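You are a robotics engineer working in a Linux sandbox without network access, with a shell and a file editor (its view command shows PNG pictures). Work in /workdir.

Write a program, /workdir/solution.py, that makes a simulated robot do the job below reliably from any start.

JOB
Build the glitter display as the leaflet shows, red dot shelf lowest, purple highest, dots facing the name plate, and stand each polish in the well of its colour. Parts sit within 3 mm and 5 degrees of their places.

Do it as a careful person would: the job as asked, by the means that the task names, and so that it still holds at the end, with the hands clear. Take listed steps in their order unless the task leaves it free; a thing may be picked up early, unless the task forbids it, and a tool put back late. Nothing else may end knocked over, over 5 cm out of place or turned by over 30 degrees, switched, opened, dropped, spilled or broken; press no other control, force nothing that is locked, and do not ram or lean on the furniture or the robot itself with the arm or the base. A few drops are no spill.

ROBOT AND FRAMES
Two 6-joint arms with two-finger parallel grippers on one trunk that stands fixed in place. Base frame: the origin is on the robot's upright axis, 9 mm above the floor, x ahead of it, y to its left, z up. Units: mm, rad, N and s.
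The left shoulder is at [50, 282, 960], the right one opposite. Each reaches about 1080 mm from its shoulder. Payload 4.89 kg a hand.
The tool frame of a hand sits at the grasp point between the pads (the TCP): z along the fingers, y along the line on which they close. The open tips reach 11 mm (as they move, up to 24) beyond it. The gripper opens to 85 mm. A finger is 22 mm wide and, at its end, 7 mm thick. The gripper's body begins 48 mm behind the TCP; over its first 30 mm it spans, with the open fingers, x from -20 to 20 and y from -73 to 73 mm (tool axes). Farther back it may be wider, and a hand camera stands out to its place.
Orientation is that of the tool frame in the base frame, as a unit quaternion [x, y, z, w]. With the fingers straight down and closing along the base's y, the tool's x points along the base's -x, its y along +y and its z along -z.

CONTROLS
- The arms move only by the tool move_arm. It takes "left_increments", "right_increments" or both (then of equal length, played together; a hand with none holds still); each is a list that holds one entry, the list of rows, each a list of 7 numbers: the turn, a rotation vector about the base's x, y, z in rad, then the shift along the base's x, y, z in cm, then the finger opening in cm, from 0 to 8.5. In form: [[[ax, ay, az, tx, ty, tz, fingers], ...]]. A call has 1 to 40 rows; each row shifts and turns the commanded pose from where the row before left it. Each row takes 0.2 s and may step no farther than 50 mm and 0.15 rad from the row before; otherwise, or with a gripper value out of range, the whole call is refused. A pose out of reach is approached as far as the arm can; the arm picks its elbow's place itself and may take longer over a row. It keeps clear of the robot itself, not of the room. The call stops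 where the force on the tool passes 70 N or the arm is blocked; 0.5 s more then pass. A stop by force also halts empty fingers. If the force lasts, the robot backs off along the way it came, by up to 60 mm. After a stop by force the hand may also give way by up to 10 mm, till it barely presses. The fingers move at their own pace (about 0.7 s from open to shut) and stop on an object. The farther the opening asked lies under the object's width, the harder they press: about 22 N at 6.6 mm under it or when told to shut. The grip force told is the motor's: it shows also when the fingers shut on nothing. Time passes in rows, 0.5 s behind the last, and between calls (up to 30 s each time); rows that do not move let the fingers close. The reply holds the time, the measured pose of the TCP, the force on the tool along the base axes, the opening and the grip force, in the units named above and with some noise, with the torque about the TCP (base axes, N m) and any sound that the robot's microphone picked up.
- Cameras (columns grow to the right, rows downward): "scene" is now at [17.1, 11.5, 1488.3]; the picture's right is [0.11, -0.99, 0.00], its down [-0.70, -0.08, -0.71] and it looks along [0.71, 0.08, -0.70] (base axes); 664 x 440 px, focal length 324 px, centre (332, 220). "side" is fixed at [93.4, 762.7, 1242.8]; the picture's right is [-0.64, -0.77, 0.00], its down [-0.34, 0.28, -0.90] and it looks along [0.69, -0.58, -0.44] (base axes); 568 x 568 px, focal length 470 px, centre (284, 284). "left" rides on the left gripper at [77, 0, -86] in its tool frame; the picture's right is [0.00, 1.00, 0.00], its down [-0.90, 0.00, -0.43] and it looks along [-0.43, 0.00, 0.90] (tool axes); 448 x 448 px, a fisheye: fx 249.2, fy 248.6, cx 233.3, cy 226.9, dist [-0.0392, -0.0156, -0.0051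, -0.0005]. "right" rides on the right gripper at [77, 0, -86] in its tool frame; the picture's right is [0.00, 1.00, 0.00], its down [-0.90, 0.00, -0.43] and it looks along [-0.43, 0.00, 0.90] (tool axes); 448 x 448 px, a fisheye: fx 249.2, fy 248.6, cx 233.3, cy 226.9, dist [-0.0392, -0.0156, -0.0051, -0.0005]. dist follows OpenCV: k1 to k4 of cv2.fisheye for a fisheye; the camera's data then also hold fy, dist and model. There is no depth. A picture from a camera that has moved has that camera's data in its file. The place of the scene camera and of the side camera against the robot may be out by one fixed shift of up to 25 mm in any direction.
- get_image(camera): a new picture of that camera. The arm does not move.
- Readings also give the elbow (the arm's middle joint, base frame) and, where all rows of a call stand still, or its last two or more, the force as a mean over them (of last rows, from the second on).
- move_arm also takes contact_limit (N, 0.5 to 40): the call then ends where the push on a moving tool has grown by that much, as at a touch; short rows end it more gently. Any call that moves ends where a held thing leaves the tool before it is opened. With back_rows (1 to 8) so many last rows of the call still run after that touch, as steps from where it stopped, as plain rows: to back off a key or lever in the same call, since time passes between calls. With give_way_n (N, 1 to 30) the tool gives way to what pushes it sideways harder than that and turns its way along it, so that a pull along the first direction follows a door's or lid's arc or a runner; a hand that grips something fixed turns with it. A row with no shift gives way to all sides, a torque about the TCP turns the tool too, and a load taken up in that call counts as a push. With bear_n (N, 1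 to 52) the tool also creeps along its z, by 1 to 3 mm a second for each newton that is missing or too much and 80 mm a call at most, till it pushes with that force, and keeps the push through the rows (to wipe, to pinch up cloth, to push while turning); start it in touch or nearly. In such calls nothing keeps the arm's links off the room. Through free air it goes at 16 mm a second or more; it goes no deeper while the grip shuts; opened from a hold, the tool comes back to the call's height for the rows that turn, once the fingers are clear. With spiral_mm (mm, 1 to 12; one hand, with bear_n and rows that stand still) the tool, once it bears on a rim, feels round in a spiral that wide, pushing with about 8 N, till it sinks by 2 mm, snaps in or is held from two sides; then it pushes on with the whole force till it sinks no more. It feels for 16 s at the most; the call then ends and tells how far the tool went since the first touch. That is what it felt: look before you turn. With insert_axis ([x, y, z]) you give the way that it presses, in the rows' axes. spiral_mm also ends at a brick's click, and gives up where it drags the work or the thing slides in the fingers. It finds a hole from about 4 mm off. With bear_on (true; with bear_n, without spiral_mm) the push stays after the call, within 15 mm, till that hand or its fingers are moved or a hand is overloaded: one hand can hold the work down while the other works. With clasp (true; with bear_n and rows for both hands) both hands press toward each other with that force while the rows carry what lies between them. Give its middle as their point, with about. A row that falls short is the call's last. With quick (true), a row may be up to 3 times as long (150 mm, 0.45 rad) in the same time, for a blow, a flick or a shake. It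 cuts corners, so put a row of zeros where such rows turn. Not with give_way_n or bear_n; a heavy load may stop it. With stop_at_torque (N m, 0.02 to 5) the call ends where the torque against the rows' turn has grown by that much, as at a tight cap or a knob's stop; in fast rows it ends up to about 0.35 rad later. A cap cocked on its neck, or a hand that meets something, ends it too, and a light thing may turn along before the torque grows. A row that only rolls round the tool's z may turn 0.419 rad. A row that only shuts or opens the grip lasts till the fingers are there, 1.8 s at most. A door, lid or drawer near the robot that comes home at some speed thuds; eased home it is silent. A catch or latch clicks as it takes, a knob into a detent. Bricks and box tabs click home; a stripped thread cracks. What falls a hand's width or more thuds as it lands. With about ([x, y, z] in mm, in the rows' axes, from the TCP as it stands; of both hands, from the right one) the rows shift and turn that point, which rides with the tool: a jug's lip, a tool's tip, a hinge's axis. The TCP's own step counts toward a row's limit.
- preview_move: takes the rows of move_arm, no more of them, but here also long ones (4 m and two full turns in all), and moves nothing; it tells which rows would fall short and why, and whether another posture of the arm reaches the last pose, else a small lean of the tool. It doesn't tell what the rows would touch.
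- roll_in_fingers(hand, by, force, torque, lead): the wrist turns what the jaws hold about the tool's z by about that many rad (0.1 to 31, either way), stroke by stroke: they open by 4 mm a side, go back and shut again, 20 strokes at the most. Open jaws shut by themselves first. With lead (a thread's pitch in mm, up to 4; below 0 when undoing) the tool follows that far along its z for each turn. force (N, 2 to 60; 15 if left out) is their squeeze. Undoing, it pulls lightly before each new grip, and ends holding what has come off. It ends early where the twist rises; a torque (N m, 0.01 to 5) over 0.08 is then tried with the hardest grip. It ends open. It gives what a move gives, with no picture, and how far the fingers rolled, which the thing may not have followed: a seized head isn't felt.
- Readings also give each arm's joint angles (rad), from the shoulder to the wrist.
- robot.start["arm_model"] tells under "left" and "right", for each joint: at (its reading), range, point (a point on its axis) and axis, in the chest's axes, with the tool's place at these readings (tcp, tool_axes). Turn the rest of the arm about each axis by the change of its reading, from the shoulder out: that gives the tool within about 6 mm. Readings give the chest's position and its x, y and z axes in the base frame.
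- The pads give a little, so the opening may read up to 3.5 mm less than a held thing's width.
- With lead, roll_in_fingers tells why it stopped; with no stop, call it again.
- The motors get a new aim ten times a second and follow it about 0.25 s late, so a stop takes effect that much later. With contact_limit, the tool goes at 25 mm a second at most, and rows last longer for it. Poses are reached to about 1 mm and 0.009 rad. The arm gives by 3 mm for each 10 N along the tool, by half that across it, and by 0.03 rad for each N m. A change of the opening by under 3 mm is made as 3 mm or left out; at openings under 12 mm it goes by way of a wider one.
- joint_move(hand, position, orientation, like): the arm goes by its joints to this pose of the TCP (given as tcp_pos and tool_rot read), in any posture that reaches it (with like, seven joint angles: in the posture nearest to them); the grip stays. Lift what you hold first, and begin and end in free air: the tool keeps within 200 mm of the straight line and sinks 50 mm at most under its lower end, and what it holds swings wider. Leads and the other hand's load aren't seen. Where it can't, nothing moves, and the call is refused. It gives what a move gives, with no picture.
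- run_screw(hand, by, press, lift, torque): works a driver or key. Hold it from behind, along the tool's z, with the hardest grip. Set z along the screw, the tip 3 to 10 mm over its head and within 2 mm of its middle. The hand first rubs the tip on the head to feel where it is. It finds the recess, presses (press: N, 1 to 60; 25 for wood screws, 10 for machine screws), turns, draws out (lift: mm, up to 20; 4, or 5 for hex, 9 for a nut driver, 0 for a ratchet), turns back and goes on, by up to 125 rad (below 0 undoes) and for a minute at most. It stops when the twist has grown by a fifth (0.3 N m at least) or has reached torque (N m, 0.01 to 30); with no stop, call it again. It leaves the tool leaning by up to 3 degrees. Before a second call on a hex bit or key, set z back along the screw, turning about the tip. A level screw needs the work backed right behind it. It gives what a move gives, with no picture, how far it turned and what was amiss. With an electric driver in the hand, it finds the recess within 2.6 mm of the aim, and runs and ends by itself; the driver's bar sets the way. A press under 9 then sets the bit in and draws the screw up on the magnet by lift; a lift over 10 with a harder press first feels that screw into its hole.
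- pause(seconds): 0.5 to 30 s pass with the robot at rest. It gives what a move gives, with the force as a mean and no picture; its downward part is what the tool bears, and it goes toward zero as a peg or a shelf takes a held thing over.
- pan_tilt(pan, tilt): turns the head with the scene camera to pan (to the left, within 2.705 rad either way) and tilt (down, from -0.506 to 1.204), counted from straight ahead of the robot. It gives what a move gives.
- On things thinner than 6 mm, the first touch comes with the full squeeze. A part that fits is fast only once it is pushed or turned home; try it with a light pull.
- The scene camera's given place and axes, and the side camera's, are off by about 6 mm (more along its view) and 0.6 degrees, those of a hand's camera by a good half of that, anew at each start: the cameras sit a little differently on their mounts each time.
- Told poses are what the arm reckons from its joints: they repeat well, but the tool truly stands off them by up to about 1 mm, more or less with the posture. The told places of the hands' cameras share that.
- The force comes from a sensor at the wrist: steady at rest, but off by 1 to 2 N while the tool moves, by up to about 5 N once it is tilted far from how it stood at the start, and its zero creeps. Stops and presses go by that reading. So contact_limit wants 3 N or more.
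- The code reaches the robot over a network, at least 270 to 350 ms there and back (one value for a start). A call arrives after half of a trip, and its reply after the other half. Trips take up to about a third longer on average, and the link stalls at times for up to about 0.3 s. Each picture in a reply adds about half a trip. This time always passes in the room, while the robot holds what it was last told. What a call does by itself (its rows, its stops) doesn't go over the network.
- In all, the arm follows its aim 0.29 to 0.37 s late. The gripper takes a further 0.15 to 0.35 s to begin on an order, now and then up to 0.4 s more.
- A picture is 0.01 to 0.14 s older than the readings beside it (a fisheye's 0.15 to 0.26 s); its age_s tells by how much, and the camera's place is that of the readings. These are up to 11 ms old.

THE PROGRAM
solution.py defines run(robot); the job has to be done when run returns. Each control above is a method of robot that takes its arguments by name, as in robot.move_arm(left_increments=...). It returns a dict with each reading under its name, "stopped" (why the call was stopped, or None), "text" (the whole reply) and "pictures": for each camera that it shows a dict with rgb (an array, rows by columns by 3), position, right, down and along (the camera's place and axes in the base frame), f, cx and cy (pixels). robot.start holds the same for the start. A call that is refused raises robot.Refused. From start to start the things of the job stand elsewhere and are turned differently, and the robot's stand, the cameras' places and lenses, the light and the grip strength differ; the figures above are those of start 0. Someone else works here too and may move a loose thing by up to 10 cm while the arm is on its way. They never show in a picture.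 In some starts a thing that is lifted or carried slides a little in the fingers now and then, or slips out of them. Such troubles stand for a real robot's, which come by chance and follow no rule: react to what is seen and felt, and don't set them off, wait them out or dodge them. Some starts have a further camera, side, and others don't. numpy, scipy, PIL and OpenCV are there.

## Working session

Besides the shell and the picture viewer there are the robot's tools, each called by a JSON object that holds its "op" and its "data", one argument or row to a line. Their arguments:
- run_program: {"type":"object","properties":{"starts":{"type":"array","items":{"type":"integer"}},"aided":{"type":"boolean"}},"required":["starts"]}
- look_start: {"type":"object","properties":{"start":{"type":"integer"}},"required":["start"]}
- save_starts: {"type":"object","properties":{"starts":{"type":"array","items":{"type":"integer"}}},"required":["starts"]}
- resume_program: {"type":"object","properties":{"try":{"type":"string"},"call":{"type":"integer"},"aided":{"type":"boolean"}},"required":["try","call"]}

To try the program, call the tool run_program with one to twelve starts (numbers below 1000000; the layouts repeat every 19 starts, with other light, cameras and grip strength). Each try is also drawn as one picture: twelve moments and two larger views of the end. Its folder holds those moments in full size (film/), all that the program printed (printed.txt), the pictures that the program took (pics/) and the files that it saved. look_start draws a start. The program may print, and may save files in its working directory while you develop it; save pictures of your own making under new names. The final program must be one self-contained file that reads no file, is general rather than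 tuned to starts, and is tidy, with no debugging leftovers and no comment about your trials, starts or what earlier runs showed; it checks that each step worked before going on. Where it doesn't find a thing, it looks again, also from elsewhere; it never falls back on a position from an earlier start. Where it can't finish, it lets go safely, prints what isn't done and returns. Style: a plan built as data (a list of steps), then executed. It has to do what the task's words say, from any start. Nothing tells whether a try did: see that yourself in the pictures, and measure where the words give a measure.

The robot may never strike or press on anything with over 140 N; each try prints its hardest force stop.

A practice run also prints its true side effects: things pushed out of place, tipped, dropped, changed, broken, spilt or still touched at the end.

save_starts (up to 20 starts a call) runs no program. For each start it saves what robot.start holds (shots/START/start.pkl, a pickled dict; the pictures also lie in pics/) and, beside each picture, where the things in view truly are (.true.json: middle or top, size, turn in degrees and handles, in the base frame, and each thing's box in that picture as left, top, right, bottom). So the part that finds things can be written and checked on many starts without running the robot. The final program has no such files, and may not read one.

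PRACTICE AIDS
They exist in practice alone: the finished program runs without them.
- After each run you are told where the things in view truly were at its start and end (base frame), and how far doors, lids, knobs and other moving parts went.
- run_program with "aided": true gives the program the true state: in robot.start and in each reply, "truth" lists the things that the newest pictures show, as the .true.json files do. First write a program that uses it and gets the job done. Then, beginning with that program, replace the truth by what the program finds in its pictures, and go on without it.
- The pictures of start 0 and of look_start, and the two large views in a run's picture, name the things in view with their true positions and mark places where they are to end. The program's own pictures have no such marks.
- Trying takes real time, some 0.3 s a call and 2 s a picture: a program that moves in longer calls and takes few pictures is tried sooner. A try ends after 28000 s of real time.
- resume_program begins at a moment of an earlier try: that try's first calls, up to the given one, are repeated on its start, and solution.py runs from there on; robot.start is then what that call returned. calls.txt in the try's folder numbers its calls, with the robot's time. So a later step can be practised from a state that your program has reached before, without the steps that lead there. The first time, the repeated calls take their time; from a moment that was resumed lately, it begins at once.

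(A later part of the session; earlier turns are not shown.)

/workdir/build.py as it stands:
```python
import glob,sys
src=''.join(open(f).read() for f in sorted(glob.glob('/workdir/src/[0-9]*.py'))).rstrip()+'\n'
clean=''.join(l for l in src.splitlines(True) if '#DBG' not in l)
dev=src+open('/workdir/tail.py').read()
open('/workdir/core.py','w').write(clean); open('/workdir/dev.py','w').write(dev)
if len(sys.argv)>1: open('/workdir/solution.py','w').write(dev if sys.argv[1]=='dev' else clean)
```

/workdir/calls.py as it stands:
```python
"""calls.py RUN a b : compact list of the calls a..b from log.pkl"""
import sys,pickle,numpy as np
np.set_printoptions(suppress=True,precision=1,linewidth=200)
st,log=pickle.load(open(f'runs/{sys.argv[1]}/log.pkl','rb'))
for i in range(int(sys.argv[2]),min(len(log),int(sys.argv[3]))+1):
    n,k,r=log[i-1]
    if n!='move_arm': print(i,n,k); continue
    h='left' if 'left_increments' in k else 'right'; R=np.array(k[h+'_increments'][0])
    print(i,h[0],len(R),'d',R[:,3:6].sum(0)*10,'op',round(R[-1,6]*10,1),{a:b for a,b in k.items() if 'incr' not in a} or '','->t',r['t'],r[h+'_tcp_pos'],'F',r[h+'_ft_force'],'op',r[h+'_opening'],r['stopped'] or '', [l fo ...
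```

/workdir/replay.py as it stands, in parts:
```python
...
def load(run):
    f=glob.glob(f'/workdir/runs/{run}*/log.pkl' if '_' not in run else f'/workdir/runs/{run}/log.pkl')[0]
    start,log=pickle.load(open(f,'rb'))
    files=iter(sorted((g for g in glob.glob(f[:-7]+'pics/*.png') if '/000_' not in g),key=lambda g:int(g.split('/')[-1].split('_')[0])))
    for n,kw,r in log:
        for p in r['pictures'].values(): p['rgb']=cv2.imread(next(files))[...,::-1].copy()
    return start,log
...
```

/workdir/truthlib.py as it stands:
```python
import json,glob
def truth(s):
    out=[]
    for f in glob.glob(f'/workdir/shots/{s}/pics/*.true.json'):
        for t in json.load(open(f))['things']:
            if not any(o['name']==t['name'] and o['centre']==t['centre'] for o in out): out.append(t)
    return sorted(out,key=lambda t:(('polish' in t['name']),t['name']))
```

```bash
cd /workdir && grep -h -E "EXP [a-z]+ B" runs/009_start*/notes.txt | cut -c1-260 | head -40; grep -v -E "^[0-9]+ (cmp|grip|hand|insert|seated|MOVE) |^EXP" runs/009_start*/notes.txt | cut -c1-200 | grep -v -E "File|\^|raise|_run|bring" | head -50; sed -n '/MOVE name plate/,$p' runs/008_start4/notes.txt | cut -c1-200 | head -20; python3 calls.py 008_start4 296 312
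```

```text
EXP cheek B 1.3 2.1 -4.8 t 17.7 plinth 1.0 turn 1.6 ['the right tool went since the first touch: [4.2, -0.2, -5.7]']
EXP cheek B 1.3 -1.4 -1.4 t 0.0 plinth 0.3 turn 0.0 []
EXP cheek B 2.6 8.7 0.4 t 6.1 plinth 0.7 turn 0.2 ['the right tool went since the first touch: [-1.7, 0.7, -8.2]']
EXP cheek B 1.3 6.9 -4.4 t 5.9 plinth 0.3 turn 0.8 ['the right tool went since the first touch: [-1.7, 0.8, -9.0]']
EXP cheek B 2.6 7.4 1.7 t 5.5 plinth 0.4 turn 0.7 ['the right tool went since the first touch: [-2.9, -1.2, -5.8]']
EXP shelf B 1.3 -0.0 -0.0 t 0.0 plinth 0.6 turn 0.0 []
EXP shelf B 2.6 11.9 -0.0 t 4.0 plinth 0.6 turn 0.5 ['the left tool went since the first touch: [-0.2, 0.4, -5.2]']
EXP polish B 4 9.3 0.4 t 7.2 plinth 0.5 turn 0.9 ['the right tool went since the first touch: [1.6, -1.5, -8.8]']
EXP plate B 1.3 6.4 -0.4 t 4.0 plinth 0.5 turn 0.7 ['the left tool went since the first touch: [0.9, 1.4, -7.4]']
EXP plate B 1.3 7.7 -0.7 t 6.1 plinth 0.3 turn 0.8 ['the left tool went since the first touch: [1.4, 2.3, -8.2]']
EXP plate B 2.6 8.5 -0.8 t 8.0 plinth 0.4 turn 2.3 ['the left tool went since the first touch: [1.9, 0.5, -9.1]']
EXP cheek B 1.3 -0.6 -0.6 t 0.0 plinth 0.5 turn 0.0 []
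EXP cheek B 2.6 7.7 -0.6 t 5.8 plinth 0.3 turn 0.5 ['the right tool went since the first touch: [-2.7, 2.5, -8.3]']
EXP cheek B 1.3 6.4 -0.4 t 3.2 plinth 0.2 turn 0.8 ['the right tool went since the first touch: [-0.2, -0.2, -6.0]']
EXP cheek B 1.3 6.3 -2.2 t 15.6 plinth 8.8 turn 3.6 ['the right tool went since the first touch: [-9.1, -3.9, -2.3]']
EXP cheek B 1.3 0.2 0.2 t 0.0 plinth 0.4 turn 0.0 []
EXP cheek B 2.6 6.7 -1.6 t 5.2 plinth 0.3 turn 0.8 ['the right tool went since the first touch: [-0.3, -2.3, -8.2]']
EXP shelf B 1.3 0.3 0.3 t 0.0 plinth 0.5 turn 0.0 []
EXP shelf B 2.6 12.5 -0.6 t 5.0 plinth 0.6 turn 0.4 ['the left tool went since the first touch: [1.5, 0.7, -13.1]']
EXP plate B 1.3 6.5 0.2 t 7.0 plinth 0.5 turn 1.1 ['the right tool went since the first touch: [1.7, -0.1, 0.0]']
EXP plate B 2.6 7.5 -0.5 t 4.2 plinth 0.3 turn 0.9 ['the right tool went since the first touch: [1.0, -0.2, -7.9]']
EXP cheek B 1.3 7.2 -0.4 t 7.5 plinth 0.6 turn 0.2 ['the left tool went since the first touch: [-1.7, -0.1, -6.1]']
EXP cheek B 1.3 8.2 -1.2 t 11.1 plinth 1.2 turn 1.6 ['the left tool went since the first touch: [1.3, 4.7, -9.1]']
EXP cheek B 2.6 7.5 -0.3 t 5.1 plinth 0.2 turn 0.5 ['the left tool went since the first touch: [-1.0, 0.9, -7.5]']
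EXP cheek B 1.3 7.2 -0.1 t 3.7 plinth 0.5 turn 0.6 ['the left tool went since the first touch: [-0.8, -1.1, -6.8]']
EXP cheek B 2.6 7.9 -0.4 t 7.3 plinth 1.5 turn 0.5 ['the left tool went since the first touch: [1.7, -2.0, -8.2]']
EXP shelf B 1.3 9.9 -1.3 t 18.6 plinth 10.1 turn 1.4 ['the left tool went since the first touch: [-0.6, -1.2, -1.4]']
EXP shelf B 2.6 12.5 0.3 t 3.1 plinth 0.5 turn 0.5 ['the left tool went since the first touch: [-0.4, 0.2, -11.6]']
EXP polish B 4 9.8 0.2 t 6.9 plinth 0.6 turn 1.4 ['the right tool went since the first touch: [1.8, 0.3, -9.6]']
EXP plate B 1.3 6.2 -0.2 t 5.5 plinth 0.2 turn 1.4 ['the left tool went since the first touch: [-1.7, 0.0, 0.1]']
EXP plate B 2.6 7.1 0.1 t 6.5 plinth 0.3 turn 0.7 ['the left tool went since the first touch: [1.3, -0.2, 0.0]']
runs/009_start1/notes.txt:left cheek: it would not go into its seat
runs/009_start1/notes.txt:Traceback (most recent call last):
runs/009_start1/notes.txt:SystemError
runs/009_start1/notes.txt:
runs/009_start10/notes.txt:Not done: []
runs/009_start13/notes.txt:left cheek: it slipped out of the fingers
runs/009_start13/notes.txt:40 refound left cheek True
runs/009_start13/notes.txt:teal polish: the plinth is not where it was
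runs/009_start13/notes.txt:521 LOST name plate seen 0.91 e 0.74 p 0.86 d[-0.7 -8.0 -0.1][0.0 0.0 0.0] T[-1.7 -7.5 1.4] y-0.0
runs/009_start13/notes.txt:521 ident plinth seen 1.00 e 0.16 p 0.76 d[0.0 0.0 0.0][-0.0 -0.0 1.4] T[36.2 -34.2 1.5] y89.4
runs/009_start13/notes.txt:521 ident teal polish seen 1.00 e 0.21 p 0.34 d[0.0 0.0 0.0][0.0 -0.0 0.0] T[69.2 -56.3 -96.5]
runs/009_start13/notes.txt:521 ident name plate seen 1.00 e 0.34 p 0.58 d[0.0 0.0 0.0][0.0 -0.0 89.6] T[382.0 480.5 1.5] y0.6
runs/009_start13/notes.txt:521 ident plinth seen 1.00 e 0.16 p 0.76 d[0.0 0.0 0.0][-0.0 -0.0 1.4] T[36.2 -34.2 1.5] y89.4
runs/009_start13/notes.txt:521 ident teal polish seen 1.00 e 0.87 p 0.92 d[0.0 0.0 96.8][1.5 1.1 -0.0] T[-1.6 1.0 0.3]
runs/009_start13/notes.txt:521 ident name plate seen 1.00 e 0.45 p 0.71 d[0.0 0.0 66.6][-97.5 59.6 90.9] T[464.2 211.5 51.3] y-4.4
runs/009_start13/notes.txt:521 refound plinth False
runs/009_start13/notes.txt:orange polish: the plinth is not where it was
runs/009_start13/notes.txt:563 ident plinth seen 1.00 e 0.15 p 0.76 d[0.0 0.0 0.0][0.0 -0.0 -177.6] T[32.8 37.1 1.5] y-89.6
runs/009_start13/notes.txt:563 ident orange polish seen 1.00 e 0.16 p 0.31 d[0.0 0.0 0.0][0.0 -0.0 0.0] T[67.8 -29.4 -96.5]
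runs/009_start13/notes.txt:563 ident plinth seen 1.00 e 0.15 p 0.76 d[0.0 0.0 0.0][0.0 -0.0 -177.6] T[32.8 37.1 1.5] y-89.6
runs/009_start13/notes.txt:563 ident orange polish seen 1.00 e 0.70 p 0.84 d[0.0 0.0 96.7][0.4 -0.7 -0.0] T[-0.0 0.7 0.2]
runs/009_start13/notes.txt:563 refound plinth False
runs/009_start13/notes.txt:Not done: []
runs/009_start17/notes.txt:22 ident silver polish seen 1.00 e 0.24 p 0.00 d[0.0 0.0 0.0][0.0 0.0 -0.0] T[261.4 1026.3 -1.0]
runs/009_start17/notes.txt:48 ident silver polish seen 1.00 e 0.66 p 0.76 d[0.0 0.0 0.0][-0.0 0.0 -0.0] T[-0.8 -0.3 -1.0]
runs/009_start17/notes.txt:left cheek: it would not go into its seat
runs/009_start17/notes.txt:Traceback (most recent call last):
runs/009_start17/notes.txt:SystemError
runs/009_start17/notes.txt:
runs/009_start8/notes.txt:377 LOST name plate seen 0.71 e 0.39 p 0.93 d[-3.3 0.6 -0.2][0.0 0.0 -4.5] T[-4.7 -1.5 -0.7] y-4.5
runs/009_start8/notes.txt:gold dot shelf: something has been moved
runs/009_start8/notes.txt:385 refound name plate True
runs/009_start8/notes.txt:gold polish: the plinth is not where it was
runs/009_start8/notes.txt:547 ident gold polish seen 0.32 e 0.64 p 0.00 d[0.0 0.0 0.0][0.0 0.0 -0.0] T[24.2 41.6 -69.5]
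runs/009_start8/notes.txt:547 ident gold polish seen 0.76 e 0.87 p 0.83 d[0.0 0.0 69.6][1.4 1.9 0.0] T[-1.7 0.8 0.0]
runs/009_start8/notes.txt:547 refound plinth True
runs/009_start8/notes.txt:gold polish: the gold polish is not where it was
runs/009_start8/notes.txt:570 refound gold polish True
runs/009_start8/notes.txt:Not done: []
299 MOVE name plate left lean 0 roll 1.4>-0.0 at [26.7 -0.0 27.0] cost 8.8 final True goal [892.9 130.2 748.4]
301 cmp name plate seen 1.00 e 0.91 p 1.00 d[0.3 0.4 -0.5][0.0 -0.0 0.1] T[-0.2 -0.5 0.8] y-0.2
304 grip name plate 12.0
305 hand name plate seen 0.76 e 0.84 p 0.66 d[-0.7 -0.0 -0.5][0.0 1.0 -0.0] T[0.1 -1.5 0.6] y0.6
name plate: it slipped out of the fingers
name plate: it slipped out of the fingers
317 ident name plate seen 1.00 e 0.47 p 0.75 d[0.0 0.0 0.0][-0.0 -0.0 79.7] T[-7.9 1.7 10.3] y-0.3 tilt90
317 ident name plate seen 1.00 e 0.53 p 0.69 d[0.0 0.0 10.1][5.6 2.9 80.4] T[-8.2 0.6 20.4] y0.4 tilt90
317 refound name plate False
338 ident name plate seen 1.00 e 0.49 p 0.80 d[0.0 0.0 0.0][0.0 0.0 80.3] T[-8.7 0.0 10.3] y0.3 tilt90
364 ident name plate seen 1.00 e 0.52 p 0.80 d[0.0 0.0 -6.2][-13.0 12.3 79.6] T[-7.6 3.5 3.6] y-0.1 tilt90
name plate: the name plate is not to be seen
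Traceback (most recent call last):
  File "solution.py", line 1370, in run
    try: _run(Recorder(robot))
         ~~~~^^^^^^^^^^^^^^^^^
  File "solution.py", line 1323, in run
    builder.bring(step)
    ~~~~~~~~~~~~~^^^^^^
  File "solution.py", line 1297, in bring
296 l 1 d [0. 0. 0.] op 27.8  ->t 782.2 [937.2, 80.2, 851.3] F [-0.4, 0.4, -0.4] op 27.7  
297 l 4 d [ 0.  0. 60.] op 27.8  ->t 784.1 [937.2, 80.1, 908.2] F [0.4, 0.0, -0.9] op 27.7  
298 l 1 d [0. 0. 0.] op 85.0  ->t 786.2 [937.3, 80.2, 908.3] F [0.0, 0.1, -0.8] op 85.1  
299 get_image {'camera': 'left'}
300 l 15 d [-233.4   21.   -53.2] op 85.0  ->t 802.9 [704.5, 101.0, 854.9] F [0.3, -0.1, 0.9] op 85.1  
301 get_image {'camera': 'left'}
302 l 1 d [0. 0. 0.] op 24.0  ->t 806.0 [704.5, 101.0, 855.0] F [0.1, 0.4, 0.8] op 24.4  
303 l 10 d [  0.2   0.4 -80. ] op 24.0 {'contact_limit': 6} ->t 810.3 [704.6, 101.1, 775.2] F [0.0, 0.3, 0.5] op 24.1  
304 l 1 d [0. 0. 0.] op 0.0  ->t 812.0 [704.6, 101.1, 775.4] F [0.0, 0.2, 0.6] op 12.0  
305 get_image {'camera': 'left'}
306 l 20 d [163.2  33.   59.6] op 0.0  ->t 814.3 [704.8, 101.0, 885.1] F [0.3, 0.0, 0.7] op 0.0 stopped in row 4 (left hand): the held thing left the tool; the commanded pose is now the measured one 
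307 l 1 d [0. 0. 0.] op 4.0  ->t 816.3 [704.6, 101.1, 885.3] F [0.1, 0.0, 0.4] op 3.9  
308 l 4 d [ 0.  0. 45.] op 4.0  ->t 818.2 [704.4, 101.1, 930.3] F [0.4, 0.1, -0.3] op 3.9  
309 l 1 d [0. 0. 0.] op 85.0  ->t 820.2 [704.3, 101.0, 930.1] F [0.0, 0.0, -0.5] op 85.1  
310 l 22 d [ -39.9 -116.4   70.3] op 85.0  ->t 825.7 [664.9, -15.8, 1000.9] F [-0.1, 0.2, 0.2] op 85.1  
311 get_image {'camera': 'left'}
312 l 11 d [130.  40.   0.] op 85.0  ->t 829.6 [794.3, 24.0, 1000.9] F [-0.2, -0.1, 0.3] op 85.1  
```

```bash
cd /workdir && python3 - <<'E'
import pickle,numpy as np,sys
st=pickle.load(open('shots/0/start.pkl','rb'))
print(st['arm_model']['left']['range'], st['arm_model']['right']['range'], sys.version)
import glob
for f in sorted(glob.glob('runs/00[6-9]*/log.pkl')):
    s,log=pickle.load(open(f,'rb'))
    mx=max(abs(r[h+'_joint angles'][-1]) for n,k,r in log if n=='move_arm' for h in('left','right'))
    ev=[]
    prev=None
    for i,(n,k,r) in enumerate(log):
        if n!='move_arm': continue
        h='left' if 'left_increments' in k else 'right'
        if r.get('stopped') and 'left the tool' in r['stopped']: ev.append((i+1,r['stopped'][:18],np.round(np.subtract(r[h+'_tcp_pos'],prev[h+'_tcp_pos'])).tolist(),prev[h+'_opening'],r[h+'_opening']))
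        prev=r
    print(f[5:-8],mx,len(log),prev['t'],ev)
E
cat runs/008_start4/printed.txt | head -20; cat t_plan.py allplan.sh
```

```text
[[-2.96706, 2.96706], [-1.65806, 1.95477], [0.0, 0.0], [0.03491, 2.86234], [-1.15192, 4.76475], [-2.96706, 2.96706], [-3.05433, 3.05433]] [[-2.96706, 2.96706], [-1.65806, 1.95477], [0.0, 0.0], [0.03491, 2.86234], [-1.15192, 4.76475], [-2.96706, 2.96706], [-3.05433, 3.05433]] 3.13.15 (main, Aug  5 2026, 12:25:43) [GCC 15.3.0]
008_start0 2.916 184 494.4 []
008_start11 2.897 366 927.9 [(90, 'stopped in row 5 (', [24.0, -6.0, 124.0], 48.0, 0.0)]
008_start12 2.916 355 832.4 []
008_start15 2.665 466 1097.3 []
008_start16 2.922 365 901.3 []
008_start2 1.775 283 713.0 []
008_start3 2.056 275 676.3 []
008_start4 2.74 364 969.5 [(207, 'stopped in row 4 (', [0.0, 0.0, 99.0], 18.8, 0.0), (306, 'stopped in row 4 (', [0.0, -0.0, 110.0], 12.0, 0.0)]
008_start5 2.93 370 991.9 []
008_start6 1.854 312 805.7 []
008_start7 1.808 356 867.4 []
008_start9 2.759 294 737.9 []
009_start1 1.953 99 229.9 []
009_start10 2.894 721 1588.1 []
009_start13 1.499 768 1704.8 [(29, 'stopped in row 4 (', [0.0, -0.0, 110.0], 16.0, 0.0)]
009_start17 1.585 112 294.4 []
009_start8 2.199 703 1633.4 []
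import sys,pickle,time,types
from core import *
from truthlib import truth
np.set_printoptions(suppress=True,precision=0,linewidth=200)
for s in map(int,sys.argv[1:]):
    st=pickle.load(open(f'shots/{s}/start.pkl','rb')); rob=types.SimpleNamespace(start=st)
    arms=[Arm(rob,h) for h in('left','right')]; plan=make_plan(); sc=Scene([p.part for p in plan]); T=truth(s); sc.table=T[0]['foot_top_z'][0]
    for p in sc.parts:
        key={'polish':p.name.split()[0]+' glitter','cheek':'cheek'}.get(p.kind,p.name)
        tt=[t for t in T if key in t['name']]
        if tt: t=tt[0]; T.remove(t); sc.put(p,frame([*t['centre'][:2],sc.table],np.radians(t['yaw'])*Z))
    sc.mark_ground(); pl=Planner(arms,sc); out=[]; t0=time.time(); gold=plan[3].part.pose
    for i,step in enumerate(plan):
        if step.part.found and pl.gets_cut_off(step.part,[replace(q.part,pose=sc.plinth.pose@q.seat) for q in plan[:i]]):
            m=pl.next_move(step.part,sc.plinth.pose@step.seat,False); sc.put(step.part,m.goal); out.append(f'PRE {step.part.name} {m.cost:.0f}')
    for step in plan:
        p=step.part; seat=sc.plinth.pose@step.seat; o=p.name[:3]+p.kind[0].upper()+':'
        if not p.found: sc.put(p,gold)
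        if p.found:
          try:
            for i in range(4):
                m=pl.next_move(p,seat); tool=m.goal@m.holding
                o+=f"{m.arm.name[0]}{180-np.degrees(lean_of(tool)):.0f}({m.cost:.0f})"
                sc.put(p,m.goal)
                if m.final: break
          except Trouble as e: o+='!!!'+str(e)
          if p.kind!='polish' or i or m.cost>3 or '!' in o: out.append(o+(f' x{apply(m.holding,np.array([[0,0,13.]]))[0,0]:.0f}' if p.kind=='plate' else ''))
        p.seat=step.seat; sc.put(p,seat)
    print(s,sc.plinth.pose[:2,3],np.degrees(turn_of(sc.plinth.pose)[2]).round(),f'{time.time()-t0:.0f}s',' '.join(out),flush=True)
cd /workdir; python3 build.py; export OMP_NUM_THREADS=1; (python3 t_plan.py 0 1 2 3 4 5 6 7 8 9 > /tmp/a.txt 2>&1 &  python3 t_plan.py 10 11 12 13 14 15 16 17 18 > /tmp/b.txt 2>&1; wait); cat /tmp/a.txt /tmp/b.txt
```

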